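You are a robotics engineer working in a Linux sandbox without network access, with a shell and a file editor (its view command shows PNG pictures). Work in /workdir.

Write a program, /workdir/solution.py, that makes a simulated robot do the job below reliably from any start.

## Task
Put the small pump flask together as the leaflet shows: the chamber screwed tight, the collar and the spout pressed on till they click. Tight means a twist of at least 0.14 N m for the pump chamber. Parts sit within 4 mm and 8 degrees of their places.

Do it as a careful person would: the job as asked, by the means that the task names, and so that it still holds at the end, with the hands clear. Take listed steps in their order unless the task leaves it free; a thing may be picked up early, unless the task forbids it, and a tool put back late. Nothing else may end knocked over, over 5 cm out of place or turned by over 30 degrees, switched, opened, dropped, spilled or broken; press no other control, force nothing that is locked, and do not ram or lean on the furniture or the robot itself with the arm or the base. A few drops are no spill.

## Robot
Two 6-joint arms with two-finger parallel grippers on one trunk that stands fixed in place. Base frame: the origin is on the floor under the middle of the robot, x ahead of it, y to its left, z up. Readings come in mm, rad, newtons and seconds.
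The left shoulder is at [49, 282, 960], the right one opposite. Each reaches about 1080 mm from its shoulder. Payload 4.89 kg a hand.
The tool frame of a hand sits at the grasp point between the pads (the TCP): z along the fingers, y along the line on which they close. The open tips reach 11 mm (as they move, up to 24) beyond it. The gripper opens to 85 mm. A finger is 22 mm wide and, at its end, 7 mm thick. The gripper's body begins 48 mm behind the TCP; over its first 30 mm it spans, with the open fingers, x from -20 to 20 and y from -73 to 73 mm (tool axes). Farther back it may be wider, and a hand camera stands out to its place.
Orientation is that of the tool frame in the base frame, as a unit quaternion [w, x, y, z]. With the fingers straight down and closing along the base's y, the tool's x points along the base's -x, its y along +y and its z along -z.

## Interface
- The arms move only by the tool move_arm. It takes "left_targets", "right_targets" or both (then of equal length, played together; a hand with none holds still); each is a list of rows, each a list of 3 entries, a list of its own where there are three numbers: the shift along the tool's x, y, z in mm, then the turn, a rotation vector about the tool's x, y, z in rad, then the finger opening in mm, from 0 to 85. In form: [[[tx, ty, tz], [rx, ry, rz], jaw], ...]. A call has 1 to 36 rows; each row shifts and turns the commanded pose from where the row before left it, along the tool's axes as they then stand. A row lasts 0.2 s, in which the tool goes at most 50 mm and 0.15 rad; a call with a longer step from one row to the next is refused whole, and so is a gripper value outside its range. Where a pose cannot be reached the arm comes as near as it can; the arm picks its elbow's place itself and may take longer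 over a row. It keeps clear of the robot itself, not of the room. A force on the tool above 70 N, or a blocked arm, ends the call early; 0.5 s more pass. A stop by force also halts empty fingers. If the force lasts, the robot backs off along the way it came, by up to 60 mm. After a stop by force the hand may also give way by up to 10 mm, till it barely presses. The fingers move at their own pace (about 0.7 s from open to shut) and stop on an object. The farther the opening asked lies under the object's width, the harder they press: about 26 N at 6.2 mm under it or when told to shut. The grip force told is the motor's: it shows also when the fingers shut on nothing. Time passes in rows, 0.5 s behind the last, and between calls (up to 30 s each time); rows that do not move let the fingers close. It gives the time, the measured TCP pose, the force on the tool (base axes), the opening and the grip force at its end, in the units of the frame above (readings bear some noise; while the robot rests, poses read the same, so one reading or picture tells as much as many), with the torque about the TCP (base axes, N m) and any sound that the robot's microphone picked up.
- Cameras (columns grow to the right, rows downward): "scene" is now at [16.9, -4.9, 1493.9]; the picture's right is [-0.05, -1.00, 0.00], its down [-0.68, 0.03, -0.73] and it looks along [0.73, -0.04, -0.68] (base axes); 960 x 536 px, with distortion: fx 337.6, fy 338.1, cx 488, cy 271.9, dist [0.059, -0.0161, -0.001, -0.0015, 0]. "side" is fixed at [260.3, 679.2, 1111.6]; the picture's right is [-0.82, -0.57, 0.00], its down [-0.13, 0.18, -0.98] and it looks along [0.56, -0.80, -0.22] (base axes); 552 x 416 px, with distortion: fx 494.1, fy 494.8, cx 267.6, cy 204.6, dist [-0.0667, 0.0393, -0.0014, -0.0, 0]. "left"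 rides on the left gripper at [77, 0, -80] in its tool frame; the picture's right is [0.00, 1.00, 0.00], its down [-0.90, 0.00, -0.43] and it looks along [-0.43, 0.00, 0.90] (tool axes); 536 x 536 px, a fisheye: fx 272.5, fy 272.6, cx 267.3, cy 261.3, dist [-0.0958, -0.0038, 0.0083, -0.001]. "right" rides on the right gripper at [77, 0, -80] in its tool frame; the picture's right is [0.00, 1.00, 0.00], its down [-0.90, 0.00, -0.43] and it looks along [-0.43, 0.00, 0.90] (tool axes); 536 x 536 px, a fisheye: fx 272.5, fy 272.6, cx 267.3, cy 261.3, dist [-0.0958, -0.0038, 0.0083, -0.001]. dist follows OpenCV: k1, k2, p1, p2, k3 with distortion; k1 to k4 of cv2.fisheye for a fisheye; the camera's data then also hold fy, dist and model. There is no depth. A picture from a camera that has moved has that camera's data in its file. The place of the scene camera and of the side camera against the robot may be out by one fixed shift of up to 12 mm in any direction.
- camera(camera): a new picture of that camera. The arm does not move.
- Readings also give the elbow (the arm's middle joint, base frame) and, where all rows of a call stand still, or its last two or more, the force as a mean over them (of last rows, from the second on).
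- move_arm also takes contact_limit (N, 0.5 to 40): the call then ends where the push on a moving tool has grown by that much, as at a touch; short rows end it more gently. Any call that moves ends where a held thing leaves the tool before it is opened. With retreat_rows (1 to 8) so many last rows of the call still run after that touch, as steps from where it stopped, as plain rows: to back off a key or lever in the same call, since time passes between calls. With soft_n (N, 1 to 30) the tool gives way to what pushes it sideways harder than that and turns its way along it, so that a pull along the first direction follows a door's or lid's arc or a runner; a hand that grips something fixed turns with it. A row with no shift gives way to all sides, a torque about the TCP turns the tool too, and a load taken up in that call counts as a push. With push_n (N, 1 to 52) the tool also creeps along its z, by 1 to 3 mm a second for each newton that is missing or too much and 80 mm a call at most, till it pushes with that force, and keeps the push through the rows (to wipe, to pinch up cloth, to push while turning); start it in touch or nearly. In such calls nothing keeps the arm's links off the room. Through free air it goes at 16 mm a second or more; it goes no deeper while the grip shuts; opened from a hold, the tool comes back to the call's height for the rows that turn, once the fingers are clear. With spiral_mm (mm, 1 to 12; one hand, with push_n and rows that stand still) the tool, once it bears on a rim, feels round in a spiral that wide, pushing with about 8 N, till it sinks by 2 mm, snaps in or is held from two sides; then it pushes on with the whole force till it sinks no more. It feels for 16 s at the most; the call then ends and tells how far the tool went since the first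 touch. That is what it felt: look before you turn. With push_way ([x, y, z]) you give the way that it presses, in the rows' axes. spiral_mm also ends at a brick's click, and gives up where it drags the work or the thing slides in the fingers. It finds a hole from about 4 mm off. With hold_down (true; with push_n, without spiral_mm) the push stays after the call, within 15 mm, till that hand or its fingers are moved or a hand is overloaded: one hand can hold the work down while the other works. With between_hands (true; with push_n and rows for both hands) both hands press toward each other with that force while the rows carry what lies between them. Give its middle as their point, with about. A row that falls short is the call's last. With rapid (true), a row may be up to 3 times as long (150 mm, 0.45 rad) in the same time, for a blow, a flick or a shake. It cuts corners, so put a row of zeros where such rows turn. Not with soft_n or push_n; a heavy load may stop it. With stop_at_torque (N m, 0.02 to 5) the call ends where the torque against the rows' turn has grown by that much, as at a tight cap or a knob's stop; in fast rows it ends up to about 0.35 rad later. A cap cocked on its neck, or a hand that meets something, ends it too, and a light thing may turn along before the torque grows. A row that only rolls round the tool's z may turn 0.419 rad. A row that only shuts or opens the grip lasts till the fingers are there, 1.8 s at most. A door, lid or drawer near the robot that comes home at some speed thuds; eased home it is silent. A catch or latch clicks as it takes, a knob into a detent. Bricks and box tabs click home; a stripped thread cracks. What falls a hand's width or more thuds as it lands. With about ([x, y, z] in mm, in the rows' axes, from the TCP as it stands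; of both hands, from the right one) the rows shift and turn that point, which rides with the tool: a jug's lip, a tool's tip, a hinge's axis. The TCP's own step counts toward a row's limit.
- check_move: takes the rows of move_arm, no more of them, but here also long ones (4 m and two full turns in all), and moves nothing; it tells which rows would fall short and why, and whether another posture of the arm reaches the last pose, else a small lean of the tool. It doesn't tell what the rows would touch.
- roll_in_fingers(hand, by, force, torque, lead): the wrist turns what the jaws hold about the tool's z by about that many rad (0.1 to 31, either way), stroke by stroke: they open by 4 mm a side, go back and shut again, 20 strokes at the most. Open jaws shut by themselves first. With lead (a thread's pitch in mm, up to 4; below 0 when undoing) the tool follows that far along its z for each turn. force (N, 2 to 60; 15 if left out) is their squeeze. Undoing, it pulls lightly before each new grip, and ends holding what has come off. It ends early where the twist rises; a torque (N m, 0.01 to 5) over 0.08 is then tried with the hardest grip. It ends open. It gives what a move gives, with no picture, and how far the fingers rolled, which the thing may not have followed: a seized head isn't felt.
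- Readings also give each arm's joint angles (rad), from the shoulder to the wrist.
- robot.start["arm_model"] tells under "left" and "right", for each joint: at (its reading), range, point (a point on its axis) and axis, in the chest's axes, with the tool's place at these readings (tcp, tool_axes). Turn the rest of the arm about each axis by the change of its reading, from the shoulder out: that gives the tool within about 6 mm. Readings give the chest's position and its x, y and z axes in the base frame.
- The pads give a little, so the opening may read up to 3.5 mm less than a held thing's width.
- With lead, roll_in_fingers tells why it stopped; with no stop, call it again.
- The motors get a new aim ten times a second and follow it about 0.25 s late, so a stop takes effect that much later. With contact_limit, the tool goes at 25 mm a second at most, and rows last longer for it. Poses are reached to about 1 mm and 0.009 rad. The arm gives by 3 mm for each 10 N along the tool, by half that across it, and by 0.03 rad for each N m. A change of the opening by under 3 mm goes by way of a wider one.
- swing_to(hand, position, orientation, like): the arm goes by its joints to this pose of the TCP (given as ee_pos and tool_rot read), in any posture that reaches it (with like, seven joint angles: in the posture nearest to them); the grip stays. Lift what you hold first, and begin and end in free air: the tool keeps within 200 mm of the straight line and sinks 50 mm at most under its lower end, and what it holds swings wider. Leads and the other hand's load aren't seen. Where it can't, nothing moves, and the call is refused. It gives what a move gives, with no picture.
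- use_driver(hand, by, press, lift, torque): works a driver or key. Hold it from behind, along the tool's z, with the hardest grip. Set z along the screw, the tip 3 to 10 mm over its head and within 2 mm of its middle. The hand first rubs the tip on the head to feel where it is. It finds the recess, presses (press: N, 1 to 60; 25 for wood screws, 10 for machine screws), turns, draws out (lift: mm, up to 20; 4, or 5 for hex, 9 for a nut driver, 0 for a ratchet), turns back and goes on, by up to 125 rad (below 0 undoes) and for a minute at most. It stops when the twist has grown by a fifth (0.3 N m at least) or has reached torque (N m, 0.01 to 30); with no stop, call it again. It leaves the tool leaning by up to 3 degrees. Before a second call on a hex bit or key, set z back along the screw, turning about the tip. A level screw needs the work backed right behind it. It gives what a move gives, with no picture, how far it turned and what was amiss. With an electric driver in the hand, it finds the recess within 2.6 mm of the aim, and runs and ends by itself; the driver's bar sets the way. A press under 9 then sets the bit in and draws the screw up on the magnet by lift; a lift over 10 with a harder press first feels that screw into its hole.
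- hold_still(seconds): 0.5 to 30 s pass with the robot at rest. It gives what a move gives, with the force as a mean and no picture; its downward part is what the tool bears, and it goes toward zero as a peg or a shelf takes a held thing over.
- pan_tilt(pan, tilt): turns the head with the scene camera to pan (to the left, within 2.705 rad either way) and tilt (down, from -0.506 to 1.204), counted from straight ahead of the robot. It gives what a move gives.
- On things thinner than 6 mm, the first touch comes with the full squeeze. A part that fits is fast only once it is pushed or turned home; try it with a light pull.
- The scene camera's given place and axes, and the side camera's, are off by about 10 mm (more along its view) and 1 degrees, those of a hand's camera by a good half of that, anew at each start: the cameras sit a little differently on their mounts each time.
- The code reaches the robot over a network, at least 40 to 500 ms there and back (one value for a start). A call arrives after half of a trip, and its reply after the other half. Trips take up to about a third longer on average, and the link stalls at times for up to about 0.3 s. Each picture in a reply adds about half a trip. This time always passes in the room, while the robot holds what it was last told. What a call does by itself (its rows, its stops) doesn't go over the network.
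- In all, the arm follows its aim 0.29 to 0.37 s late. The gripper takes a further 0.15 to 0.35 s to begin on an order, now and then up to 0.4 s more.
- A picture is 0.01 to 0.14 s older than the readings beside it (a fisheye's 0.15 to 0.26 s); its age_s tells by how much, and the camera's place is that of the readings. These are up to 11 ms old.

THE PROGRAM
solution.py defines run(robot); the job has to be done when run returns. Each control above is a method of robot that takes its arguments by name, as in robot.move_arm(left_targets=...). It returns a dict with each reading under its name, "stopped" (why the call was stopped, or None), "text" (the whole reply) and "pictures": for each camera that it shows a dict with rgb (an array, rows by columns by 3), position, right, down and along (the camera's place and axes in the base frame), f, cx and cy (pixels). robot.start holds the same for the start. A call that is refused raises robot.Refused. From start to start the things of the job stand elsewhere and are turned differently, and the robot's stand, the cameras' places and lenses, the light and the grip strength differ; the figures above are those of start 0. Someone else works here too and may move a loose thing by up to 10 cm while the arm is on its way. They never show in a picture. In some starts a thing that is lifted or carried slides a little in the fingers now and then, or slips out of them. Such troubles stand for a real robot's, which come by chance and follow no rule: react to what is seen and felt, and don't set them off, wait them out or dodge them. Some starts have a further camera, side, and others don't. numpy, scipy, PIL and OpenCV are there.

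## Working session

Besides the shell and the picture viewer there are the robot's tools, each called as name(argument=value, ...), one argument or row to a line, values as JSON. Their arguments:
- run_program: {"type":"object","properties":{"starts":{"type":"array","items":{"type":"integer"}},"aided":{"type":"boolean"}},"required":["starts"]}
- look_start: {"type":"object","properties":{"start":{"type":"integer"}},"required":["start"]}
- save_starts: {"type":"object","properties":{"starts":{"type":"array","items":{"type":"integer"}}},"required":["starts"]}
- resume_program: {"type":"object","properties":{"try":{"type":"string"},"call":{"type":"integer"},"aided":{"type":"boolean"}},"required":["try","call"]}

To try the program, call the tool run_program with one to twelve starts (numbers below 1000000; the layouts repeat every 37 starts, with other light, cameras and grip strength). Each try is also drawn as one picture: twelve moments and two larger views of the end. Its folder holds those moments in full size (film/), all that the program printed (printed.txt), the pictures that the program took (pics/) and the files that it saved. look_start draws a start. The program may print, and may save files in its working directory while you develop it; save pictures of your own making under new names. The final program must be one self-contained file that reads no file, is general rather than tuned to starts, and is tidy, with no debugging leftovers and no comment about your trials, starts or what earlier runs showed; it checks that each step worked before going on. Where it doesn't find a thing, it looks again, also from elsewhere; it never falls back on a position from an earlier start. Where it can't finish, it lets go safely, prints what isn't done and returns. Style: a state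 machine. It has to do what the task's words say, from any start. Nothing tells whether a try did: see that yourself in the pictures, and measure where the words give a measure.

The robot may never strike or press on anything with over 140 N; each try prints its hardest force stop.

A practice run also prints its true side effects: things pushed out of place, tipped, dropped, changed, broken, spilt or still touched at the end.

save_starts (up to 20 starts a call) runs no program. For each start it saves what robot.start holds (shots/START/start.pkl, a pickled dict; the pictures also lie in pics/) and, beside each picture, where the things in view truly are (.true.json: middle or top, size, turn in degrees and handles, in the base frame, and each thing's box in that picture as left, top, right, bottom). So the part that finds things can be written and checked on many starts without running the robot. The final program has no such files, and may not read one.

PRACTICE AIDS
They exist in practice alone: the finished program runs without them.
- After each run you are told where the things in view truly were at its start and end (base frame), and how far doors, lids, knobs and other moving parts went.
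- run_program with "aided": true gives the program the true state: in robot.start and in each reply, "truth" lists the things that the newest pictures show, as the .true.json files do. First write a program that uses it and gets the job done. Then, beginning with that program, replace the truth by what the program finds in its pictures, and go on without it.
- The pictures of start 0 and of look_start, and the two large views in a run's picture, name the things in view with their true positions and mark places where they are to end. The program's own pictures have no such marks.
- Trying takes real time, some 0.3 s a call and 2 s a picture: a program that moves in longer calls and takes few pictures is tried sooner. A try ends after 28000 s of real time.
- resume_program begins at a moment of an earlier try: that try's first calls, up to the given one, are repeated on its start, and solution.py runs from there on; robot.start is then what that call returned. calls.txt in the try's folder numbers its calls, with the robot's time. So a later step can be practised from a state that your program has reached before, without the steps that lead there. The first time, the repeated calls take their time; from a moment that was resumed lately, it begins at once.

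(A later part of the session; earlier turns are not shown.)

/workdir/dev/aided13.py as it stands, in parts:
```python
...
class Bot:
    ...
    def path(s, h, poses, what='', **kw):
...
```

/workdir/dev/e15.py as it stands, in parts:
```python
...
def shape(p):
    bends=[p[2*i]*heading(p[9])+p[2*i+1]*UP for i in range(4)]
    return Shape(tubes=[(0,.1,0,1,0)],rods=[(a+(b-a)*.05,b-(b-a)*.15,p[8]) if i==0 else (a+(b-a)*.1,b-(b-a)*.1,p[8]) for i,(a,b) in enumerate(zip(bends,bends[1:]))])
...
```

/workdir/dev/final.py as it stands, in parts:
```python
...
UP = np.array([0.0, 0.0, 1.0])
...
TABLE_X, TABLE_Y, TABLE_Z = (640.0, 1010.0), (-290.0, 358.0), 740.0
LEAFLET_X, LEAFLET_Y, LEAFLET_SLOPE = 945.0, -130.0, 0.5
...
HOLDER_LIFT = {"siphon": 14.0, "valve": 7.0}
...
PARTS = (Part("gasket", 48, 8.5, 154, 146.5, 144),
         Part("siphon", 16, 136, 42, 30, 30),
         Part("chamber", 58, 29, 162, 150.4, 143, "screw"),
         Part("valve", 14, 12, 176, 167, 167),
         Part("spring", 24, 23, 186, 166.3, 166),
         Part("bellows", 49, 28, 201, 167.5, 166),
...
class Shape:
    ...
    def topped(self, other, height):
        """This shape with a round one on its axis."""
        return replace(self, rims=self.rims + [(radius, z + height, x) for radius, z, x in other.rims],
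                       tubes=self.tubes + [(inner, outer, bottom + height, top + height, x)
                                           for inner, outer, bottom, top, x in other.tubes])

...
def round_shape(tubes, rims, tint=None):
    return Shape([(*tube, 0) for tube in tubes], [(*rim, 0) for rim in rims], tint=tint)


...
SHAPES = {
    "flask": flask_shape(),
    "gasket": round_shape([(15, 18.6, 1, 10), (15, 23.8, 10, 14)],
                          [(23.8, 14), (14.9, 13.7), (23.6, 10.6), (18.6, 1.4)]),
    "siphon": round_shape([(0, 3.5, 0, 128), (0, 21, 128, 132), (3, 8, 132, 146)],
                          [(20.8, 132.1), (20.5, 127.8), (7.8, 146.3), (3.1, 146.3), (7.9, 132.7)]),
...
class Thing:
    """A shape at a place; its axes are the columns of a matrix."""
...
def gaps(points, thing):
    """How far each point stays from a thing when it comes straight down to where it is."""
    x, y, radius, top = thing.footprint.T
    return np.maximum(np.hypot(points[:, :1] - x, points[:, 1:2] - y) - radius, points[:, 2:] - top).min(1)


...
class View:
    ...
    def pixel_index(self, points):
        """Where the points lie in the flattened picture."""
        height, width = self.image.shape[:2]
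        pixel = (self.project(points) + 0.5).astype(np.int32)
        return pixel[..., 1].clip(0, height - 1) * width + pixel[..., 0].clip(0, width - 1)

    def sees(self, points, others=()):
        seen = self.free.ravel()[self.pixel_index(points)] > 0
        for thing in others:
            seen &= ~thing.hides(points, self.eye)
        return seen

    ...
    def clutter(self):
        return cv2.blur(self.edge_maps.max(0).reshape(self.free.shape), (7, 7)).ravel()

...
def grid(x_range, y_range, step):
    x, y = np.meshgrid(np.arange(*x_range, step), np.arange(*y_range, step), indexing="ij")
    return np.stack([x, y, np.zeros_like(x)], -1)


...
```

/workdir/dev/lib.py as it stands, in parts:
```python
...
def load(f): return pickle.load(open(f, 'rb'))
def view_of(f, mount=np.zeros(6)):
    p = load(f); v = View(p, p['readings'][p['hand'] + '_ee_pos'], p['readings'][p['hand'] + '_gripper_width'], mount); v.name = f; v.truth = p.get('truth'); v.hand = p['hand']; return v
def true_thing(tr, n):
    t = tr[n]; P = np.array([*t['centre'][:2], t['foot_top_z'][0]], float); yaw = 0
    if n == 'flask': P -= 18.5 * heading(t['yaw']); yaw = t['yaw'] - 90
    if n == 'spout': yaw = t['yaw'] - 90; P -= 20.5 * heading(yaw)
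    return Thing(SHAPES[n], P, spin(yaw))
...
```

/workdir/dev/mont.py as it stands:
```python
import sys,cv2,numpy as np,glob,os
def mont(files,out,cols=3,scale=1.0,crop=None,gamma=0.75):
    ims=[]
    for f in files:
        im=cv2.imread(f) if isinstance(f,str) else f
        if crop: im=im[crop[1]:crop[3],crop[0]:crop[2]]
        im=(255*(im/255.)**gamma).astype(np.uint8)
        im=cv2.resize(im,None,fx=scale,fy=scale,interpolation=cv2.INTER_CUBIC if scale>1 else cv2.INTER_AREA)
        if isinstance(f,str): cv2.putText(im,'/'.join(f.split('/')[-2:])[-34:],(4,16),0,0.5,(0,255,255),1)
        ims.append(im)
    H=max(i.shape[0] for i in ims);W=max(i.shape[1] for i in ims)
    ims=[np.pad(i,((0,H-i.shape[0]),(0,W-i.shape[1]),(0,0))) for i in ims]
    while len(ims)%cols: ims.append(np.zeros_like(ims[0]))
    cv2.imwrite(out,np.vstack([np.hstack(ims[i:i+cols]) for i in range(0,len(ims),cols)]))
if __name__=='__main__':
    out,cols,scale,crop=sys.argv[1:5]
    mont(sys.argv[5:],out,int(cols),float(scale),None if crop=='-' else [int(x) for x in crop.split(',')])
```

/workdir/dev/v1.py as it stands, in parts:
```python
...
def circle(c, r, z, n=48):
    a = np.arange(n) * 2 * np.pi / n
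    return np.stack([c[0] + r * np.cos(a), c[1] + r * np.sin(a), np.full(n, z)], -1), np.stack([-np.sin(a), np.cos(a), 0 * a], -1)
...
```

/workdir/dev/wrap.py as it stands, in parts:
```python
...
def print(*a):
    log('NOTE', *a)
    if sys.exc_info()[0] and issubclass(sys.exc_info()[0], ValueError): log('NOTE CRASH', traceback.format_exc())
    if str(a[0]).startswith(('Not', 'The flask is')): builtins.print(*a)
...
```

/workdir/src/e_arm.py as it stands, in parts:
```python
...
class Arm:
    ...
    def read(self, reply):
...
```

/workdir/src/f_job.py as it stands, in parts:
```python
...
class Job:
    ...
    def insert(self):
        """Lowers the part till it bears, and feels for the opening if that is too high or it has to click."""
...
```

```bash
cd /workdir; awk '/== aim chamber/{c++} c>=1' runs/022_start43/log.txt | head -75 | cut -c1-170; echo; awk '/== grasp bellows/{c++} c>=1' runs/022_start41/log.txt | head -50 | cut -c1-200
```

```text
== aim chamber @83
  #84 [196] l 3r  [861.8, 23.9, 999.5] y-26 p20 F [ 0.1 -0.1 -0.3] Tz -0.02 w 58.0  
  #85 [199] l 11r contact [859.5, 24.0, 955.6] y-26 p20 F [-0.2  0.3 -0.5] Tz -0.01 w 58.0  
  #86 [200] l 3r contact [862.2, 22.9, 956.1] y-26 p20 F [-0.  -0.  -0.3] Tz 0.03 w 58.0  
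  #87 pic 025_chamber_aim
     seek flask 0.56 [866.2  20.7 740. ] y-177 
  #88 [203] l 7r contact [862.2, 24.6, 952.0] y-26 p20 F [ 0.1  0.1 -0.5] Tz 0.02 w 58.0  
   -> flask err [-0.2  0.3  0. ] y-2 chamber err [-0.3 -0.4 -0.1] cpu 0
== insert chamber @88
  #89 [206] l 26r contact [860.6, 23.7, 937.7] y-26 p20 F [-1.7  0.2 -0.3] Tz 0.01 w 58.0 the force on the tool changed by as much 
== screw chamber @89
  #91 [208] l 3r  [860.7, 23.7, 937.7] y-26 p20 F [-0.2 -0.1 -0.1] Tz -0.01 w 85.3  
  #92 [211] l 8r  [861.3, 16.8, 937.5] y34 p21 F [-0.4 -1.2  0.2] Tz 0.01 w 85.3  
  #93 [212] l 2r  [861.3, 17.0, 937.9] y34 p20 F [-0.1  0.3 -0.7] Tz -0.03 w 85.3  
  #94 [215] l 3r  [860.7, 17.5, 937.8] y34 p20 F [-0.8  0.6  0.1] Tz 0.01 w 57.5  
  #95 [217] l 3r  [860.6, 17.6, 937.7] y34 p20 F [-1.3  0.8  4.5] Tz -0.01 w 57.5  
  #96 [222] l 24r stop_at [866.9, 27.2, 937.0] y-86 p21 F [-5.8  0.6  6.6] Tz -0.03 w 57.5  
  #97 [225] l 3r  [867.0, 27.2, 936.9] y-86 p21 F [-0.4  0.3  0. ] Tz -0.04 w 85.1  
  #98 [229] l 16r  [862.2, 17.2, 933.3] y33 p21 F [-0.4  0.   0.4] Tz -0.03 w 85.1  
  #99 [230] l 2r  [860.8, 17.6, 937.2] y33 p21 F [-0.6 -0.1  0.2] Tz -0.02 w 85.1  
  #100 [232] l 3r  [860.4, 17.9, 937.2] y33 p21 F [-0.3  0.1 -0.1] Tz 0.05 w 57.7  
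  #101 [234] l 3r  [860.4, 17.9, 937.1] y33 p21 F [-0.2 -1.3  4. ] Tz -0.02 w 57.7  
  #102 [240] l 24r stop_at [867.1, 27.8, 936.5] y-86 p20 F [-2.3  2.   5.7] Tz 0.05 w 57.7  
  #103 [242] l 3r  [867.0, 27.9, 936.4] y-86 p20 F [-0.4  0.1 -0.1] Tz 0.03 w 85.1  
  #104 [247] l 16r  [861.8, 16.6, 932.6] y34 p20 F [-0.7 -0.7 -1.1] Tz -0.01 w 85.1  
  #105 [248] l 2r  [860.5, 17.4, 935.5] y34 p20 F [-0.7 -0.2 -0.5] Tz -0.01 w 85.1  
  #106 [251] l 3r  [860.2, 17.8, 935.7] y34 p20 F [-0.6  0.7  0. ] Tz 0.01 w 57.0  
  #107 [252] l 3r  [860.2, 17.8, 935.6] y34 p20 F [-1.1  0.6  4.7] Tz -0.01 w 57.0  
  #108 [258] l 24r stop_at [867.1, 28.7, 934.7] y-86 p20 F [-1.4  3.4  9. ] Tz 0.01 w 57.0  
  #109 [260] l 3r  [867.1, 29.1, 934.6] y-86 p20 F [0.1 0.2 0.3] Tz 0.0 w 85.4  
  #110 [264] l 16r  [861.6, 15.2, 931.7] y33 p21 F [ 1.1  0.1 -0.2] Tz -0.02 w 85.4  
  #111 [266] l 2r  [860.6, 17.5, 934.1] y34 p20 F [ 1.  -0.4 -0.7] Tz 0.03 w 85.4  
  #112 [269] l 3r  [860.6, 17.4, 934.3] y34 p20 F [-0.1 -0.3 -0.1] Tz 0.02 w 57.7  
  #113 [270] l 3r  [860.5, 17.5, 934.3] y34 p21 F [ 1.  -2.6  5.1] Tz 0.01 w 57.7  
  #114 [276] l 24r stop_at [868.2, 29.0, 933.8] y-86 p21 F [-1.4  3.6  9.5] Tz 0.04 w 57.7  
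  #115 [279] l 3r  [868.2, 29.4, 933.7] y-86 p21 F [ 0.1  0.3 -0.1] Tz -0.04 w 85.1  
  #116 [283] l 15r  [860.2, 15.4, 929.6] y33 p20 F [-0.4  0.1  1. ] Tz -0.04 w 85.1  
  #117 [284] l 2r  [859.9, 17.5, 933.5] y33 p20 F [ 1.  -0.2 -0.3] Tz 0.0 w 85.1  
  #118 [287] l 3r  [860.3, 17.5, 934.4] y34 p20 F [ 0.1 -1.8  0.3] Tz -0.06 w 58.0  
  #119 [288] l 3r  [860.4, 17.3, 934.4] y34 p20 F [-1.8 -3.3  5.3] Tz 0.0 w 58.0  
  #120 [294] l 24r stop_at [868.3, 31.3, 933.6] y-86 p20 F [2.5 3.1 9.5] Tz 0.06 w 58.0  
  #121 [297] l 3r  [868.6, 32.0, 933.3] y-86 p20 F [ 0.2  0.2 -0. ] Tz -0.03 w 85.2  
  #122 [301] l 15r  [858.4, 13.9, 927.6] y33 p21 F [-1.  -0.4  0.1] Tz -0.02 w 85.2  
  #123 [302] l 2r  [860.8, 17.3, 931.7] y34 p20 F [ 0.  -0.3  0.5] Tz -0.04 w 85.2  
  #124 [304] l 3r  [861.0, 16.6, 931.9] y34 p21 F [ 0.7 -0.5  0.1] Tz -0.01 w 57.1  
  #125 [306] l 3r  [861.0, 16.6, 931.9] y34 p20 F [ 0.  -0.2  4.8] Tz -0.03 w 57.1  
NOTE [306] MOVED flask [870.0, 4.0, 817.0] -91.0 -> [866.0, -3.0, 818.0] -100.0 1
  #126 [311] l 24r stop_at [867.4, 26.2, 931.7] y-86 p21 F [ 4.4 -2.4  3.1] Tz 0.08 w 57.1  
  #127 [314] l 3r  [867.6, 26.0, 931.6] y-86 p21 F [0.4 0.1 0.1] Tz -0.04 w 85.2  
  #128 [318] l 16r  [858.3, 19.5, 929.0] y34 p20 F [ 0.7 -0.1  0.1] Tz -0.01 w 85.2  
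  #129 [320] l 2r  [861.6, 16.9, 931.7] y34 p21 F [-0.9  0.  -0.3] Tz -0.01 w 85.2  
  #130 [322] l 3r  [862.1, 15.6, 934.1] y33 p21 F [ 1.  -2.   2.8] Tz 0.0 w 57.9  
  #131 [323] l 3r  [861.6, 15.5, 934.1] y33 p21 F [ 2.1 -1.9  7.1] Tz -0.08 w 57.9  
NOTE [323] MOVED flask [866.0, -2.0, 819.0] -100.0 -> [854.0, 3.0, 819.0] -114.0 1
  #132 [329] l 24r stop_at [863.6, 27.2, 933.1] y-86 p21 F [-2.2 -1.6  7.7] Tz 0.02 w 57.9  
  #133 [332] l 3r  [863.8, 27.0, 932.9] y-87 p21 F [-0.5 -0.1 -0.1] Tz -0.02 w 85.0  
  #134 [336] l 16r  [862.2, 18.9, 925.5] y34 p20 F [ 0.3  0.7 -0.3] Tz 0.01 w 85.0  
  #135 [337] l 2r  [861.0, 16.9, 931.3] y33 p20 F [-0.4 -0.1  0. ] Tz -0.03 w 85.0  
  #136 [339] l 3r  [860.4, 17.6, 932.1] y33 p20 F [-0.9  1.2  1.6] Tz -0.05 w 57.9  
  #137 [340] l 3r  [860.0, 17.9, 931.9] y33 p21 F [-2.9  2.6  8.7] Tz 0.0 w 57.9  
NOTE [340] MOVED flask [852.0, 2.0, 817.0] -114.0 -> [852.0, 11.0, 817.0] -126.0 0
  #138 [345] l 24r stop_at [863.3, 25.7, 930.9] y-58 p21 F [-1.2  0.6  1.3] Tz -0.16 w 57.9 the torque grew by the amount asked; the 
  #139 [347] l 4r  [863.3, 25.6, 930.9] y-58 p21 F [-2.9  0.9  6.6] Tz -0.16 w 57.9  
  #140 [348] l 3r  [863.3, 25.7, 930.9] y-60 p21 F [-3.4 -1.7 11.9] Tz 0.24 w 57.9  
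  #141 [350] l 3r  [863.2, 25.7, 930.8] y-61 p21 F [-1.2 -0.4 11.9] Tz 0.23 w 57.9  
  #142 [351] l 3r  [863.2, 25.7, 930.8] y-63 p21 F [-0.2  0.2 13.1] Tz 0.25 w 57.9  
  #143 [353] l 3r  [863.1, 25.7, 930.8] y-65 p21 F [ 1.9 -0.1 10.9] Tz 0.23 w 57.9  
  #144 [354] l 3r  [863.2, 25.6, 930.8] y-67 p21 F [ 0.1 -0.1 11.2] Tz 0.2 w 57.9  
  #145 [356] l 3r  [863.5, 25.6, 930.7] y-69 p21 F [-1.  -0.1 11.2] Tz 0.65 w 57.9  
  #146 [357] l 2r  [863.5, 24.9, 930.9] y-70 p21 F [ 2.9 -1.6  5.8] Tz 0.15 w 57.9  
== release chamber @146
  #147 [360] l 3r  [863.6, 24.9, 930.9] y-70 p21 F [ 0.3  0.  -0.1] Tz -0.02 w 66.9  
  #148 [363] l 9r  [863.2, 25.1, 978.8] y-70 p21 F [-0.2  0.1  0.4] Tz -0.01 w 66.9  
== check chamber @148
  #149 pic 026_chamber_check

== grasp bellows @233
  #234 [594] r 8r contact [805.4, -141.9, 817.3] y20 p20 F [-0.1 -0.2  0.1] Tz -0.01 w 63.0  
  #235 [598] r 12r contact [805.6, -140.5, 787.2] y20 p20 F [-0.1  0.2 -0. ] Tz -0.02 w 63.0  
  #236 [600] r 3r  [805.6, -140.5, 787.3] y20 p20 F [-0.   0.2  0.1] Tz -0.02 w 48.3  
  #237 pic 051_bellows_grasp
  #238 [603] r 7r  [805.4, -139.6, 802.3] y20 p20 F [-0.1  0.1  0.1] Tz -0.02 w 48.3  
  #239 [605] r 5r  [805.7, -140.7, 847.2] y20 p20 F [ 0.5  0.8 -0.1] Tz -0.04 w 48.3  
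   -> flask err [0.3 0.2 0. ] y0 bellows err [-0.   0.4 -0.1] cpu 0
== carry bellows @239
  #241 [608] r 9r  [805.9, -139.5, 1021.8] y20 p20 F [-0.3 -0.8  0. ] Tz 0.01 w 48.3  
  #242 [610] r 8r  [858.3, 11.5, 1024.9] y28 p20 F [ 0.4  0.4 -0.1] Tz 0.02 w 48.3  
  #243 pic 052_bellows_carry
     seek flask 0.37 [865.6  15.7 740. ] y180 
   -> flask err [0.6 0.2 0. ] y-0 bellows err [0.4 0.  0.8] cpu 1
== aim bellows @243
  #244 [613] r 3r  [861.7, 13.2, 1022.0] y29 p20 F [ 0.   0.2 -0.1] Tz 0.03 w 48.3  
  #245 [616] r 8r contact [860.9, 12.9, 994.3] y29 p20 F [-0.1  0.  -0.2] Tz 0.0 w 48.3  
  #246 [617] r 3r contact [860.6, 12.8, 993.4] y28 p20 F [0.2 0.1 0.1] Tz 0.04 w 48.3  
  #247 pic 053_bellows_aim
     seek flask 0.39 [865.4  15.6 740. ] y180 
  #248 [620] r 5r contact [859.5, 13.3, 991.0] y28 p20 F [ 0.2 -0.2 -0.1] Tz 0.02 w 48.3  
   -> flask err [0.4 0.1 0. ] y-0 bellows err [0.4 0.1 1.1] tilt 1 cpu 0
== insert bellows @248
  #249 [622] r 36r contact [860.7, 13.5, 988.4] y29 p21 F [-0.2 -0.4  0.7] Tz -0.01 w 48.3 the force on the tool changed by as much 
  #250 [624] r 3r push_wa,push_n [861.1, 13.4, 988.4] y28 p21 F [-0.1 -0.2  3.4] Tz -0.02 w 48.3  
  #251 [634] r 3r push_wa,push_n,spiral_ [860.6, 14.8, 975.4] y28 p20 F [ 0.2 -0.5  5.3] Tz -0.01 w 48.3 it sank and bears again, or is held from {'the right tool went since the first touch': [-0.5, 1
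NOTE bellows: it did not go in
== recover bellows @251
  #252 [638] r 15r contact [860.1, 15.9, 1020.9] y28 p20 F [ 0.2  0.1 -1.1] Tz 0.03 w 48.3  
== carry bellows @252
  #254 [640] r 3r  [860.8, 12.9, 1022.1] y28 p20 F [-0.  -0.2 -0. ] Tz 0.0 w 48.3  
  #255 pic 054_bellows_carry
     seek flask 0.36 [865.6  15.8 740. ] y-180 
   -> flask err [0.6 0.3 0. ] y0 bellows err [-0.6  0.3  0.3] cpu 1
== aim bellows @255
  #256 [643] r 3r  [860.8, 12.8, 1022.1] y28 p20 F [-0.2  0.1 -0.2] Tz 0.02 w 48.3  
  #257 [646] r 8r contact [860.4, 14.2, 993.2] y28 p21 F [ 0.  -0.1 -0.1] Tz -0.02 w 48.3  
  #258 [647] r 3r contact [860.6, 12.3, 994.3] y29 p21 F [-0.5  0.1  0. ] Tz 0.0 w 48.3  
  #259 pic 055_bellows_aim
     seek flask 0.35 [865.4  15.7 740. ] y-180 
  #260 [650] r 6r contact [862.2, 14.2, 991.0] y28 p16 F [-0.1  0.1 -0.1] Tz -0.01 w 48.3  
   -> flask err [0.4 0.2 0. ] y0 bellows err [ 3.   1.4 -1.2] tilt 1 cpu 0
== insert bellows @260
  #261 [652] r 36r contact [861.8, 13.7, 987.0] y28 p16 F [0.3 0.4 0.4] Tz 0.02 w 48.3 the force on the tool changed by as much 
  #262 [654] r 3r push_wa,push_n [862.0, 14.0, 986.8] y28 p16 F [-0.6 -0.1  3.1] Tz -0.01 w 48.3  
  #263 [671] r 3r push_wa,push_n,spiral_ [860.2, 13.3, 986.2] y30 p16 F [-0.   0.1  5.9] Tz -0.02 w 48.3  {'the right tool went since the first touch': [-1.8, -0.5, -0.7]}
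NOTE bellows: it did not go in
== recover bellows @263
  #264 [675] r 15r contact [859.1, 14.0, 1028.5] y29 p16 F [0.3 0.  0.7] Tz 0.01 w 48.3  
== carry bellows @264
```

```bash
cd /workdir; cat dev/show.py; cat dev/lib.py; cat dev/sv.py; cat dev/e42.py; ls runs/022_start44/*survey.pkl | head -20; grep -h RESULT runs/021_*/log.txt
```

```text
import sys; sys.path.insert(0,'/workdir/dev')
exec(open('/workdir/dev/lib.py').read())
# show.py out size files...   (crop round the truth of the part in the name)
ims=[]
size=int(sys.argv[2])
for f in sys.argv[3:]:
    p=load(f); v=view_of(f,p['mount']); n=os.path.basename(f).split('_')[1]
    if size>=500:
        im=(255*(v.lens['rgb'][:,:,::-1]/255.)**0.7).astype(np.uint8).copy(); cv2.putText(im, f[-28:-4], (3, 12), 0, 0.4, (0, 255, 255))
    else:
        t=true_thing(v.truth,n); im=draw(v,[],zoom=400/size,size=size,at=v.project(np.array(v.truth[n]['centre'],float)))
    ims.append(im)
k=3 if size<500 else 2
while len(ims)%k: ims.append(ims[0]*0)
cv2.imwrite('/workdir/v/'+sys.argv[1]+'.png',np.vstack([np.hstack(ims[i:i+k]) for i in range(0,len(ims),k)]))
import glob, pickle, sys, os, time
for f in ('a_head', 'b_shapes', 'c_see', 'd_find'):
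    if os.path.exists(f'/workdir/src/{f}.py'): exec(compile(open(f'/workdir/src/{f}.py').read(), f, 'exec'))
np.set_printoptions(precision=2, suppress=True, linewidth=200)
from mont import mont
def load(f): return pickle.load(open(f, 'rb'))
def view_of(f, mount=np.zeros(6)):
    p = load(f); v = View(p, p['readings'][p['hand'] + '_ee_pos'], p['readings'][p['hand'] + '_gripper_width'], mount); v.name = f; v.truth = p.get('truth'); v.hand = p['hand']; return v
def true_thing(tr, n):
    t = tr[n]; P = np.array([*t['centre'][:2], t['foot_top_z'][0]], float); yaw = 0
    if n == 'flask': P -= 18.5 * heading(t['yaw']); yaw = t['yaw'] - 90
    if n == 'spout': yaw = t['yaw'] - 90; P -= 20.5 * heading(yaw)
    return Thing(SHAPES[n], P, spin(yaw))
def draw(v, things, zoom=2.5, size=150, at=None, others=()):
    c = v.project(things[0].place + things[0].axes[:, 2] * things[0].shape.tubes[-1][3] * 0.8) if at is None else at
    x0, y0 = c - size / 2
    M = np.array([[zoom, 0, -zoom * x0], [0, zoom, -zoom * y0]])
    im = cv2.warpAffine(np.ascontiguousarray(v.lens['rgb'][:, :, ::-1]), M, (int(size * zoom),) * 2, flags=cv2.INTER_CUBIC)
    im = (255 * (im / 255.) ** 0.7).astype(np.uint8)
    for t in things:
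        P, N = v.edges_of(t, [o for o in [*things, *others] if o is not t], 4)
        for p in v.project(P): cv2.circle(im, tuple(np.rint((p - (x0, y0)) * zoom * 16).astype(int).tolist()), 14, (0, 255, 0), -1, cv2.LINE_AA, 4)
    cv2.putText(im, v.name[-28:-4], (3, 12), 0, 0.4, (0, 255, 255)); return im
import sys; sys.path.insert(0,'/workdir/dev')
exec(open('/workdir/dev/lib.py').read())
import re
def surveys(pats=('017','019')):
    for run in sorted(sum([glob.glob(f'/workdir/runs/{p}*') for p in pats],[])):
        yield run
def views_of(run,first=1):
    l=[l for l in open(run+'/log.txt') if l.startswith('   mounts')][0]
    m=[np.array(list(map(float,x.split()))) for x in re.findall(r'\[([^\]]*)\]',l)]
    fs=[f for f in sorted(glob.glob(run+'/*_survey.pkl')) if int(os.path.basename(f)[:3])>=first][:8]
    V=[view_of(f,m[load(f)['hand']=='left']) for f in fs]
    T={}
    for v in V: T.update(v.truth)
    return V,T
import sys; sys.path.insert(0,'/workdir/dev')
exec(open('/workdir/dev/lib.py').read())
ims=[]
n=sys.argv[1]
for f in sys.argv[2:]:
    f=glob.glob(f)[0]; p=load(f); v=view_of(f,p['mount'])
    t=true_thing(v.truth,n); ims.append(draw(v,[t],zoom=3.3,size=180))
cv2.imwrite('v/s2.png',np.vstack([np.hstack(ims[i:i+2]) for i in range(0,len(ims),2)]))
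runs/022_start44/001_gasket_survey.pkl
runs/022_start44/002_gasket_survey.pkl
runs/022_start44/003_gasket_survey.pkl
runs/022_start44/004_gasket_survey.pkl
runs/022_start44/005_gasket_survey.pkl
runs/022_start44/006_gasket_survey.pkl
runs/022_start44/007_gasket_survey.pkl
runs/022_start44/008_gasket_survey.pkl
runs/022_start44/061_spout_survey.pkl
runs/022_start44/062_spout_survey.pkl
runs/022_start44/063_spout_survey.pkl
runs/022_start44/064_spout_survey.pkl
runs/022_start44/065_spout_survey.pkl
runs/022_start44/066_spout_survey.pkl
runs/022_start44/067_spout_survey.pkl
runs/022_start44/068_spout_survey.pkl
runs/022_start44/069_spout_survey.pkl
runs/022_start44/070_spout_survey.pkl
runs/022_start44/071_spout_survey.pkl
runs/022_start44/072_spout_survey.pkl
RESULT chamber OK setbacks 1 ([757.0, 154.0, 764.0], 0)
RESULT spring GAVEUP setbacks 7 ([660.0, -217.0, 752.0], 90)
RESULT collar GAVEUP setbacks 7 ([766.0, -253.0, 751.0], 180)
RESULT spout BAD tilt 90 err [  7.5 -19.2   1.5] setbacks 1 ([761.0, -82.0, 750.0], 90)
RESULT valve GAVEUP setbacks 7 ([788.0, 252.0, 750.0], 180)
RESULT chamber GAVEUP setbacks 7 ([871.0, 148.0, 769.0], 90)
RESULT spring OK setbacks 1 ([714.0, -144.0, 757.0], 0)
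RESULT bellows BAD tilt 180 err [-0.3  0.7 -0.3] setbacks 1 ([798.0, -89.0, 760.0], 180)
RESULT plunger OK setbacks 1 ([692.0, -226.0, 752.0], 0)
RESULT siphon GAVEUP setbacks 7 ([822.0, 176.0, 753.0], 82)
RESULT gasket NOTFOUND setbacks 3 ([913.0, 309.0, 7.0], 180)
RESULT spring GAVEUP setbacks 7 ([848.0, -88.0, 752.0], 90)
RESULT bellows BAD tilt 180 err [-0.9  0.5  0.4] setbacks 2 ([788.0, -107.0, 765.0], 90)
RESULT plunger NOTFOUND setbacks 3 ([-232.0, -109.0, 22.0], 105)
RESULT spout GAVEUP setbacks 7 ([707.0, 200.0, 751.0], 180)
RESULT gasket NOTFOUND setbacks 3 ([396.0, 366.0, 7.0], 0)
RESULT bellows NOTFOUND setbacks 3 ([794.0, -1552.0, 25.0], 90)
RESULT plunger OK setbacks 1 ([736.0, -179.0, 752.0], 0)
RESULT collar GAVEUP setbacks 7 ([926.0, -197.0, 769.0], 90)
RESULT valve OK setbacks 1 ([744.0, 235.0, 756.0], 0)
RESULT gasket OK setbacks 3 ([773.0, 231.0, 747.0], 0)
RESULT chamber GAVEUP setbacks 7 ([908.0, 259.0, 764.0], 180)
RESULT spring GAVEUP setbacks 7 ([765.0, 184.0, 752.0], 90)
RESULT spout GAVEUP setbacks 7 None
RESULT valve OK setbacks 3 ([742.0, 190.0, 747.0], 90)
RESULT bellows OK setbacks 1 ([757.0, -185.0, 760.0], 0)
RESULT plunger NOTFOUND setbacks 3 ([339.0, -641.0, 22.0], 104)
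RESULT chamber OK setbacks 4 ([941.0, 164.0, 769.0], 90)
RESULT spring GAVEUP setbacks 7 ([422.0, -334.0, 12.0], 90)
RESULT bellows GAVEUP setbacks 7 ([491.0, -279.0, 20.0], 0)
RESULT plunger NOTFOUND setbacks 3 ([31.0, 562.0, 12.0], 180)
RESULT valve GAVEUP setbacks 7 ([775.0, 147.0, 750.0], 180)
RESULT gasket NOTFOUND setbacks 4 ([66.0, -163.0, 53.0], 180)
RESULT spring GAVEUP setbacks 7 ([748.0, -124.0, 752.0], 90)
RESULT bellows BAD tilt 0 err [ 66.2  80.2 180.3] setbacks 1 ([832.0, -131.0, 760.0], 0)
RESULT valve GAVEUP setbacks 7 ([453.0, 3.0, 7.0], 90)
RESULT siphon GAVEUP setbacks 7 ([959.0, 100.0, 754.0], 82)
RESULT chamber BAD tilt 180 err [-2.   1.5  0.4] setbacks 4 ([863.0, 145.0, 769.0], 90)
RESULT spring OK setbacks 2 ([718.0, -56.0, 757.0], 0)
RESULT bellows OK setbacks 1 ([854.0, -94.0, 760.0], 0)
RESULT plunger NOTFOUND setbacks 3 ([1028.0, -159.0, 752.0], 0)
RESULT siphon GAVEUP setbacks 7 ([843.0, 219.0, 781.0], 111)
RESULT chamber NOTFOUND setbacks 3 ([236.0, -867.0, 28.0], 90)
RESULT spring GAVEUP setbacks 7 ([682.0, -113.0, 752.0], 90)
RESULT plunger NOTFOUND setbacks 3 ([307.0, -836.0, 12.0], 180)
RESULT valve GAVEUP setbacks 7 ([694.0, 83.0, 747.0], 90)
RESULT siphon GAVEUP setbacks 7 ([950.0, 245.0, 813.0], 180)
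```

```bash
cd /workdir; export OMP_NUM_THREADS=1; python dev/show.py s1 536 runs/022_start44/06[1367]_spout_survey.pkl
```

```text
(no output)
```

View /workdir/v/s1.png

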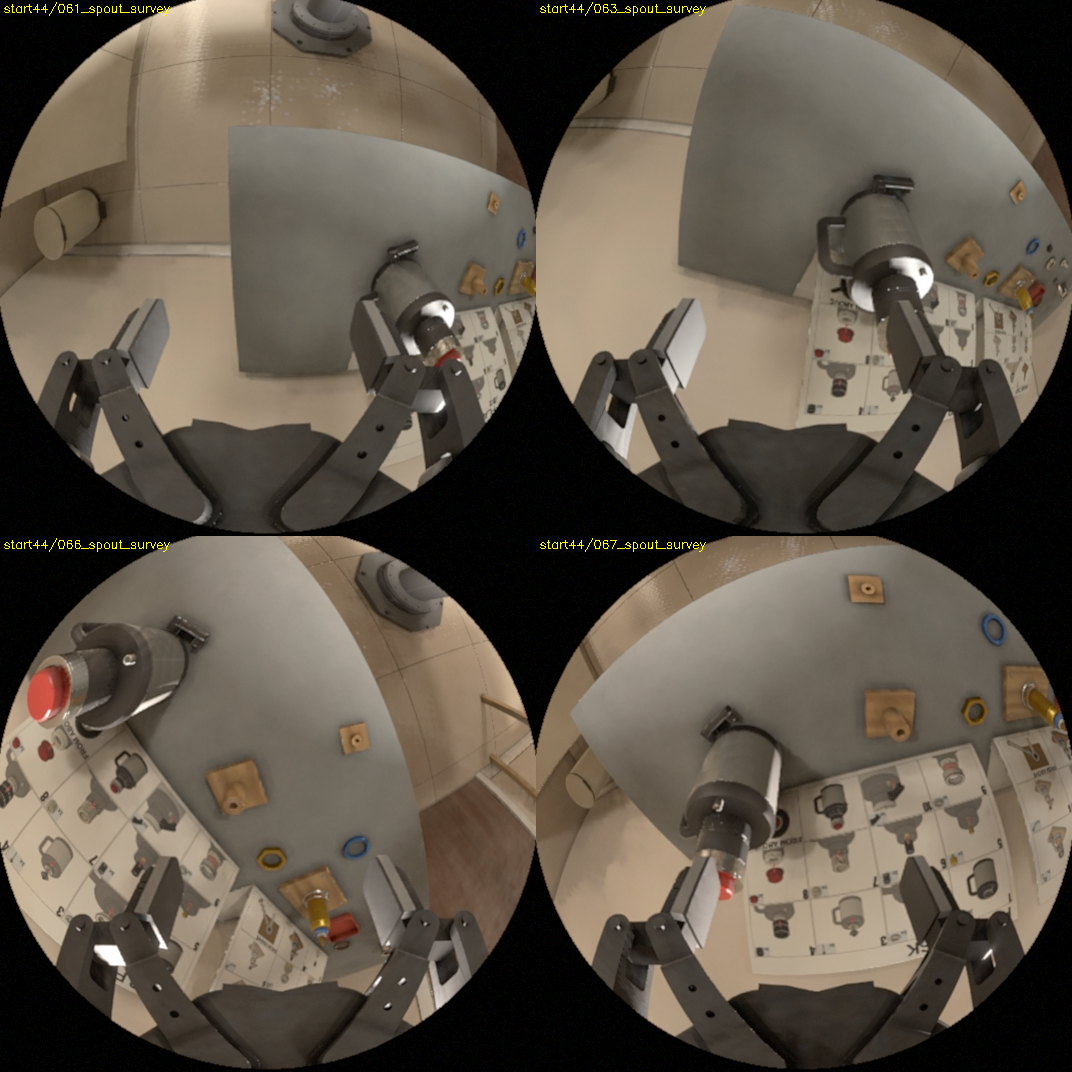

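View /workdir/start0/pics/000_scene.png

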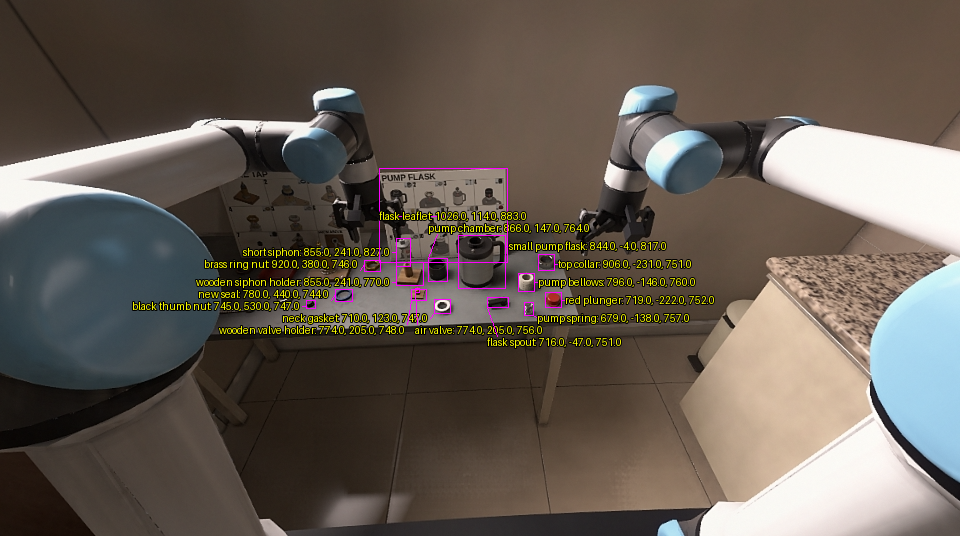

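```bash
cd /workdir; export OMP_NUM_THREADS=1; python - <<'P'
import pickle,glob,numpy as np
s=pickle.load(open(sorted(glob.glob('shots/*/start.pkl'))[0],'rb'))
m=s['arm_model']
for k,v in m.items():
    if isinstance(v,dict):
        print(k)
        for a,b in v.items():
            if isinstance(b,list) and isinstance(b[0],dict):
                for j in b: print('   ',j)
            else: print('  ',a,b)
    else: print(k,v)
print(s['chest position'])
P
grep -h "check .* would" runs/02[12]_*/log.txt | sed 's/.*(row [0-9]*: //' | cut -c1-30 | sort | uniq -c | sort -rn | head -20; grep -h "out of reach" runs/022_*/log.txt | cut -c1-260 | head -20
```

```text
left
   at [0.07732, 0.26826, 0.0, 1.47899, 1.74742, 1.5708, 0.07697]
   range [[-2.96706, 2.96706], [-1.65806, 1.95477], [0.0, 0.0], [0.03491, 2.86234], [-1.15192, 4.76475], [-2.96706, 2.96706], [-3.05433, 3.05433]]
   point [[60.0, 420.0, 0.0], [49.3, 282.4, 0.0], [49.3, 282.4, 0.0], [171.8, 404.3, 409.8], [556.5, 374.5, 341.0], [546.7, 247.9, 341.0], [646.4, 240.2, 241.0]]
   axis [[0.0, 0.0, -1.0], [0.0772, 0.997, 0.0], [0.0, 0.0, 0.0], [0.0772, 0.997, 0.0], [-0.0772, -0.997, 0.0], [0.997, -0.0772, 0.0001], [-0.0001, 0.0001, 1.0]]
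   slides [False, False, False, False, False, False, False]
   tcp [646.4, 240.1, 98.9]
   tool_axes [[-1.0, 0.0004, -0.0001], [0.0004, 1.0, -0.0001], [0.0001, -0.0001, -1.0]]
right
   at [0.04573, 0.02635, 0.0, 1.71409, 1.74044, 1.5708, 0.04625]
   range [[-2.96706, 2.96706], [-1.65806, 1.95477], [0.0, 0.0], [0.03491, 2.86234], [-1.15192, 4.76475], [-2.96706, 2.96706], [-3.05433, 3.05433]]
   point [[60.0, -420.0, 0.0], [53.7, -282.1, 0.0], [53.7, -282.1, 0.0], [70.9, -412.5, 424.9], [456.9, -394.8, 358.7], [451.0, -268.0, 358.7], [550.9, -263.4, 258.7]]
   axis [[0.0, 0.0, 1.0], [-0.0458, 0.999, 0.0], [0.0, 0.0, 0.0], [-0.0458, 0.999, 0.0], [0.0458, -0.999, 0.0], [-0.999, -0.0458, 0.0], [0.0, 0.0, -1.0]]
   slides [False, False, False, False, False, False, False]
   tcp [550.9, -263.4, 116.6]
   tool_axes [[-1.0, 0.0005, 0.0], [0.0005, 1.0, 0.0], [0.0, 0.0, -1.0]]
[0.1, 0.1, 959.7]
   3407 joint 3 at its end (1 is at th
     26 joint 6 at its end (1 is at th
      5 the arm would meet the other a
      1 the arm would meet the robot's
      1 the arm is stretched; short by
  #68 [166] l 9r  [859.8, 18.6, 955.3] y-26 p1 F [-0.9  0.  -0.4] Tz 0.01 w 24.3  {'left hand out of reach, approached as far as the arm can': 'row 5 (row 5: joint 3 at its end (1 is at the shoulder); short by 8.0 mm and 0.0 rad)'}
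  #71 [168] l 2r  [858.8, 19.3, 965.0] y-26 p1 F [-1.2  0.4  0.2] Tz 0.06 w 72.7  {'left hand out of reach, approached as far as the arm can': 'row 2 (row 2: joint 3 at its end (1 is at the shoulder); short by 11.0 mm and 0.0 rad)'}
```

```bash
cd /workdir; export OMP_NUM_THREADS=1; cat > dev/fs.py <<'P'
import sys; sys.path.insert(0,'/workdir/dev')
exec(open('/workdir/dev/lib.py').read())
import re, itertools
ORDER=[p.name for p in PARTS]
def groups(pats,state='survey',size=8):
    """(run, part, views, known, truth) for each set of views taken while a part was astray"""
    for run in sorted(sum([glob.glob(f'/workdir/runs/{p}*') for p in pats],[])):
        fs=sorted(glob.glob(run+'/*.pkl')); seen=set()
        first=load(fs[7])['truth'] if len(fs)>8 else {}
        for key,g in itertools.groupby(fs,key=lambda f:os.path.basename(f)[4:-4]):
            g=list(g); part,st=key.split('_',1)
            if st!=state or int(os.path.basename(g[0])[:3])<9: continue
            g=g[:size]; P=[load(f) for f in g]; T=P[-1]['truth']
            if part not in T: continue
            t=T[part]; sig=(part,tuple(np.round(np.array(t['centre'])/10)),round(t['tilt']/20))
            if sig in seen or t['centre'][2]<730 or t['centre'][2]>850: continue
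            seen.add(sig)
            V=[view_of(f,p['mount']) for f,p in zip(g,P)]
            known=[]
            for n in SHAPES:
                if n in T and n!=part and T[n]['centre'][2]>730:
                    if n=='flask':
                        fl=true_thing(T,n)
                        for q in PARTS[:-1]:
                            if q.name in T and q.name!=part and np.linalg.norm(true_thing(T,q.name).place-fl.place-q.seat*UP)<8: fl.shape=fl.shape.topped(SHAPES[q.name],q.seat)
                        known.append(fl)
                    elif T[n]['centre'][2]<830:
                        if T[n]['tilt']<10 or T[n]['tilt']>170: known.append(true_thing(T,n))
                        else: known.append(Thing(round_shape([(0,max(SHAPES[n].radius*1.2,SHAPES[n].height/2),0,2*SHAPES[n].radius)],[]),np.array([*T[n]['centre'][:2],TABLE_Z])))
            for n in HOLDER_LIFT:
                if n in first: known.append(Thing(SHAPES[n+' holder'],np.array([*first[n]['centre'][:2],TABLE_Z])))
            yield os.path.basename(run),os.path.basename(g[0])[:3],part,V,known,t
P
cat > dev/e50.py <<'P'
exec(open('/workdir/dev/fs.py').read())
def lumps(views, places, others):
    spots = places.reshape(-1, 3) + (TABLE_Z + 8) * UP
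    free = np.min([gaps(spots * (1, 1, 0), other) for other in others], 0) > 4
    free &= (spots[:, 0] < LEAFLET_X + 10) | (spots[:, 1] < LEAFLET_Y)
    maps = [np.where(view.sees(spots, others) & (np.linalg.norm(spots-view.eye,axis=1)<450), view.clutter[view.pixel_index(spots)], np.nan) for view in views]
    m = np.nan_to_num(np.nanpercentile(maps, 35, axis=0)) * free
    return cv2.GaussianBlur(m.reshape(places.shape[:2]), (0, 0), 2)
import warnings; warnings.simplefilter('ignore')
ims=[]; ranks=[]
for run,n,part,V,known,t in groups(['017','019','021','022']):
    if t['tilt']<10 and t['centre'][2]>820: continue
    G=grid(TABLE_X,TABLE_Y,4); t0=time.time(); m=lumps(V,G,known); c=np.array([*t['centre'][:2],0])
    im=cv2.cvtColor((m*600).clip(0,255).astype(np.uint8),cv2.COLOR_GRAY2BGR)
    im=cv2.resize(im,None,fx=2,fy=2); cv2.circle(im,(int((c[1]-TABLE_Y[0])/2),int((c[0]-TABLE_X[0])/2)),18,(0,255,0),1); cv2.putText(im,f'{run[4:]} {n} {part} {t["tilt"]}',(2,180),0,0.4,(0,255,255)); ims.append(im)
    peaks=[]; mm=m.copy()
    for k in range(8):
        p=G.reshape(-1,3)[mm.argmax()]; peaks.append((p,mm.max())); mm[np.linalg.norm(G-p,axis=2)<40]=0
    d=[np.linalg.norm(p-c) for p,_ in peaks]; r=[k for k in range(8) if d[k]<(80 if part=='siphon' else 35)]
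    print(run,n,part,t['tilt'],t['centre'],'rank',r[:1],'d %.0f'%d[r[0]] if r else '',np.array([v for _,v in peaks[:4]]),'%.1fs'%(time.time()-t0)); ranks.append(r[0] if r else 9)
print(np.bincount(ranks))
ims=ims[:48:2]
while len(ims)%4: ims.append(ims[0]*0)
cv2.imwrite('v/s1.png',np.vstack([np.hstack(ims[i:i+4]) for i in range(0,len(ims),4)]))
P
python dev/e50.py
```

```text
017_start10 053 bellows 0 [879.0, -148.0, 760.0] rank [1] d 18 [0.63 0.6  0.53 0.47] 5.5s
017_start10 080 spout 0 [716.0, -16.0, 751.0] rank [1] d 35 [0.62 0.54 0.51 0.49] 4.6s
017_start13 066 collar 0 [895.0, -233.0, 751.0] rank [0] d 22 [0.62 0.6  0.56 0.53] 4.7s
017_start13 082 spout 0 [748.0, 6.0, 751.0] rank [0] d 32 [0.51 0.51 0.46 0.4 ] 4.9s
017_start14 023 chamber 0 [924.0, 109.0, 764.0] rank [1] d 21 [0.63 0.54 0.53 0.49] 4.2s
017_start16 058 spout 0 [737.0, -38.0, 751.0] rank [1] d 32 [0.6  0.58 0.57 0.5 ] 4.5s
017_start17 059 plunger 0 [737.0, -150.0, 752.0] rank [0] d 25 [0.59 0.58 0.58 0.56] 3.8s
017_start18 066 collar 90 [916.0, -69.0, 768.0] rank [0] d 10 [0.6  0.51 0.46 0.45] 4.3s
019_start14 036 spring 0 [739.0, -149.0, 757.0] rank [1] d 6 [0.62 0.59 0.5  0.49] 4.7s
019_start7 013 gasket 180 [789.0, -104.0, 747.0] rank [1] d 9 [0.67 0.61 0.46 0.43] 5.4s
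021_start0 013 chamber 0 [757.0, 154.0, 764.0] rank [4] d 26 [0.65 0.53 0.52 0.51] 5.2s
021_start0 029 spring 90 [660.0, -217.0, 752.0] rank [1] d 1 [0.66 0.64 0.52 0.51] 4.9s
021_start0 093 collar 180 [766.0, -253.0, 751.0] rank [1] d 29 [0.65 0.62 0.59 0.52] 5.1s
021_start0 161 spout 90 [761.0, -82.0, 750.0] rank [1] d 17 [0.66 0.63 0.59 0.52] 4.3s
021_start0 177 valve 180 [788.0, 252.0, 750.0] rank []  [0.66 0.6  0.54 0.52] 4.6s
021_start1 011 gasket 0 [772.0, 35.0, 747.0] rank [1] d 17 [0.62 0.59 0.51 0.46] 5.7s
021_start10 013 chamber 90 [871.0, 148.0, 769.0] rank [2] d 31 [0.65 0.53 0.51 0.5 ] 4.5s
021_start10 028 chamber 90 [792.0, 148.0, 769.0] rank [1] d 25 [0.66 0.55 0.54 0.51] 4.3s
021_start10 072 spring 0 [714.0, -144.0, 757.0] rank [1] d 6 [0.65 0.59 0.54 0.49] 4.2s
021_start10 088 bellows 180 [798.0, -89.0, 760.0] rank [1] d 13 [0.66 0.6  0.57 0.54] 5.1s
021_start10 104 plunger 0 [692.0, -226.0, 752.0] rank [2] d 28 [0.66 0.54 0.51 0.5 ] 5.0s
021_start10 120 siphon 82 [822.0, 176.0, 753.0] rank [1] d 58 [0.66 0.66 0.54 0.53] 4.9s
021_start11 035 spring 90 [848.0, -88.0, 752.0] rank [0] d 2 [0.63 0.59 0.53 0.52] 4.1s
021_start11 093 bellows 90 [788.0, -107.0, 765.0] rank [1] d 20 [0.59 0.52 0.52 0.5 ] 5.2s
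021_start11 132 spout 0 [692.0, 39.0, 751.0] rank [2] d 33 [0.58 0.54 0.52 0.51] 3.9s
021_start11 155 spout 180 [707.0, 200.0, 751.0] rank [0] d 17 [0.59 0.58 0.57 0.51] 4.8s
021_start2 057 plunger 0 [736.0, -179.0, 752.0] rank [2] d 27 [0.67 0.56 0.56 0.54] 4.4s
021_start2 073 collar 90 [926.0, -197.0, 769.0] rank [1] d 14 [0.67 0.61 0.56 0.54] 5.0s
021_start2 138 valve 0 [744.0, 235.0, 756.0] rank []  [0.66 0.56 0.54 0.53] 4.7s
021_start4 015 gasket 0 [773.0, 231.0, 747.0] rank [1] d 15 [0.57 0.56 0.53 0.49] 4.3s
021_start4 031 chamber 180 [908.0, 259.0, 764.0] rank [1] d 29 [0.57 0.49 0.49 0.48] 5.3s
021_start4 077 spring 90 [765.0, 184.0, 752.0] rank [0] d 2 [0.65 0.57 0.5  0.49] 4.2s
021_start4 143 spout 0 [695.0, -25.0, 751.0] rank [1] d 34 [0.56 0.55 0.51 0.48] 4.0s
021_start4 207 valve 90 [742.0, 190.0, 747.0] rank [2] d 4 [0.57 0.49 0.48 0.47] 4.7s
021_start5 013 bellows 0 [757.0, -185.0, 760.0] rank [1] d 13 [0.61 0.59 0.57 0.54] 5.3s
021_start5 052 spout 0 [691.0, -20.0, 751.0] rank [2] d 34 [0.62 0.57 0.57 0.53] 3.9s
021_start6 013 chamber 90 [941.0, 164.0, 769.0] rank [1] d 31 [0.63 0.59 0.53 0.5 ] 5.0s
021_start6 027 chamber 90 [718.0, 267.0, 769.0] rank [1] d 34 [0.63 0.56 0.54 0.53] 5.4s
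021_start6 157 valve 180 [775.0, 147.0, 750.0] rank []  [0.61 0.53 0.51 0.44] 4.9s
021_start6 174 valve 90 [700.0, 219.0, 747.0] rank []  [0.6  0.51 0.5  0.45] 4.3s
021_start7 043 spring 90 [748.0, -124.0, 752.0] rank [1] d 4 [0.69 0.63 0.48 0.46] 5.2s
021_start7 105 bellows 0 [832.0, -131.0, 760.0] rank [1] d 16 [0.67 0.57 0.55 0.48] 4.4s
021_start7 187 siphon 82 [959.0, 100.0, 754.0] rank [1] d 57 [0.67 0.54 0.47 0.45] 4.9s
021_start8 013 chamber 90 [863.0, 145.0, 769.0] rank [2] d 28 [0.7  0.58 0.52 0.52] 5.4s
021_start8 027 chamber 90 [811.0, 168.0, 769.0] rank [1] d 24 [0.68 0.56 0.56 0.52] 5.2s
021_start8 046 spring 0 [718.0, -56.0, 757.0] rank [1] d 3 [0.68 0.58 0.52 0.51] 5.2s
021_start8 072 bellows 0 [854.0, -94.0, 760.0] rank [1] d 16 [0.69 0.55 0.53 0.52] 5.3s
021_start8 088 plunger 0 [1028.0, -159.0, 752.0] rank [1] d 28 [0.69 0.56 0.52 0.51] 5.0s
021_start8 115 siphon 111 [843.0, 219.0, 781.0] rank [1] d 54 [0.7  0.62 0.52 0.52] 5.0s
021_start9 035 spring 90 [682.0, -113.0, 752.0] rank [1] d 6 [0.61 0.57 0.49 0.46] 5.3s
021_start9 069 spring 90 [671.0, -116.0, 752.0] rank [1] d 2 [0.62 0.56 0.49 0.46] 5.1s
021_start9 113 valve 90 [694.0, 83.0, 747.0] rank []  [0.61 0.49 0.47 0.46] 5.0s
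021_start9 176 siphon 180 [950.0, 245.0, 813.0] rank [0] d 16 [0.66 0.61 0.49 0.47] 4.8s
022_start41 023 chamber 0 [799.0, 99.0, 764.0] rank [1] d 24 [0.61 0.55 0.55 0.51] 5.3s
022_start43 042 bellows 0 [781.0, -52.0, 760.0] rank [1] d 33 [0.64 0.59 0.57 0.49] 5.4s
022_start44 061 spout 90 [831.0, 2.0, 750.0] rank [0] d 21 [0.62 0.54 0.54 0.46] 5.2s
022_start45 047 plunger 0 [831.0, -196.0, 752.0] rank [1] d 27 [0.64 0.55 0.54 0.52] 5.3s
022_start52 060 spout 0 [687.0, 41.0, 751.0] rank [1] d 31 [0.59 0.54 0.51 0.48] 5.3s
022_start56 059 spout 0 [710.0, -60.0, 751.0] rank [2] d 27 [0.57 0.52 0.46 0.45] 5.1s
[ 9 36  8  0  1  0  0  0  0  5]
```

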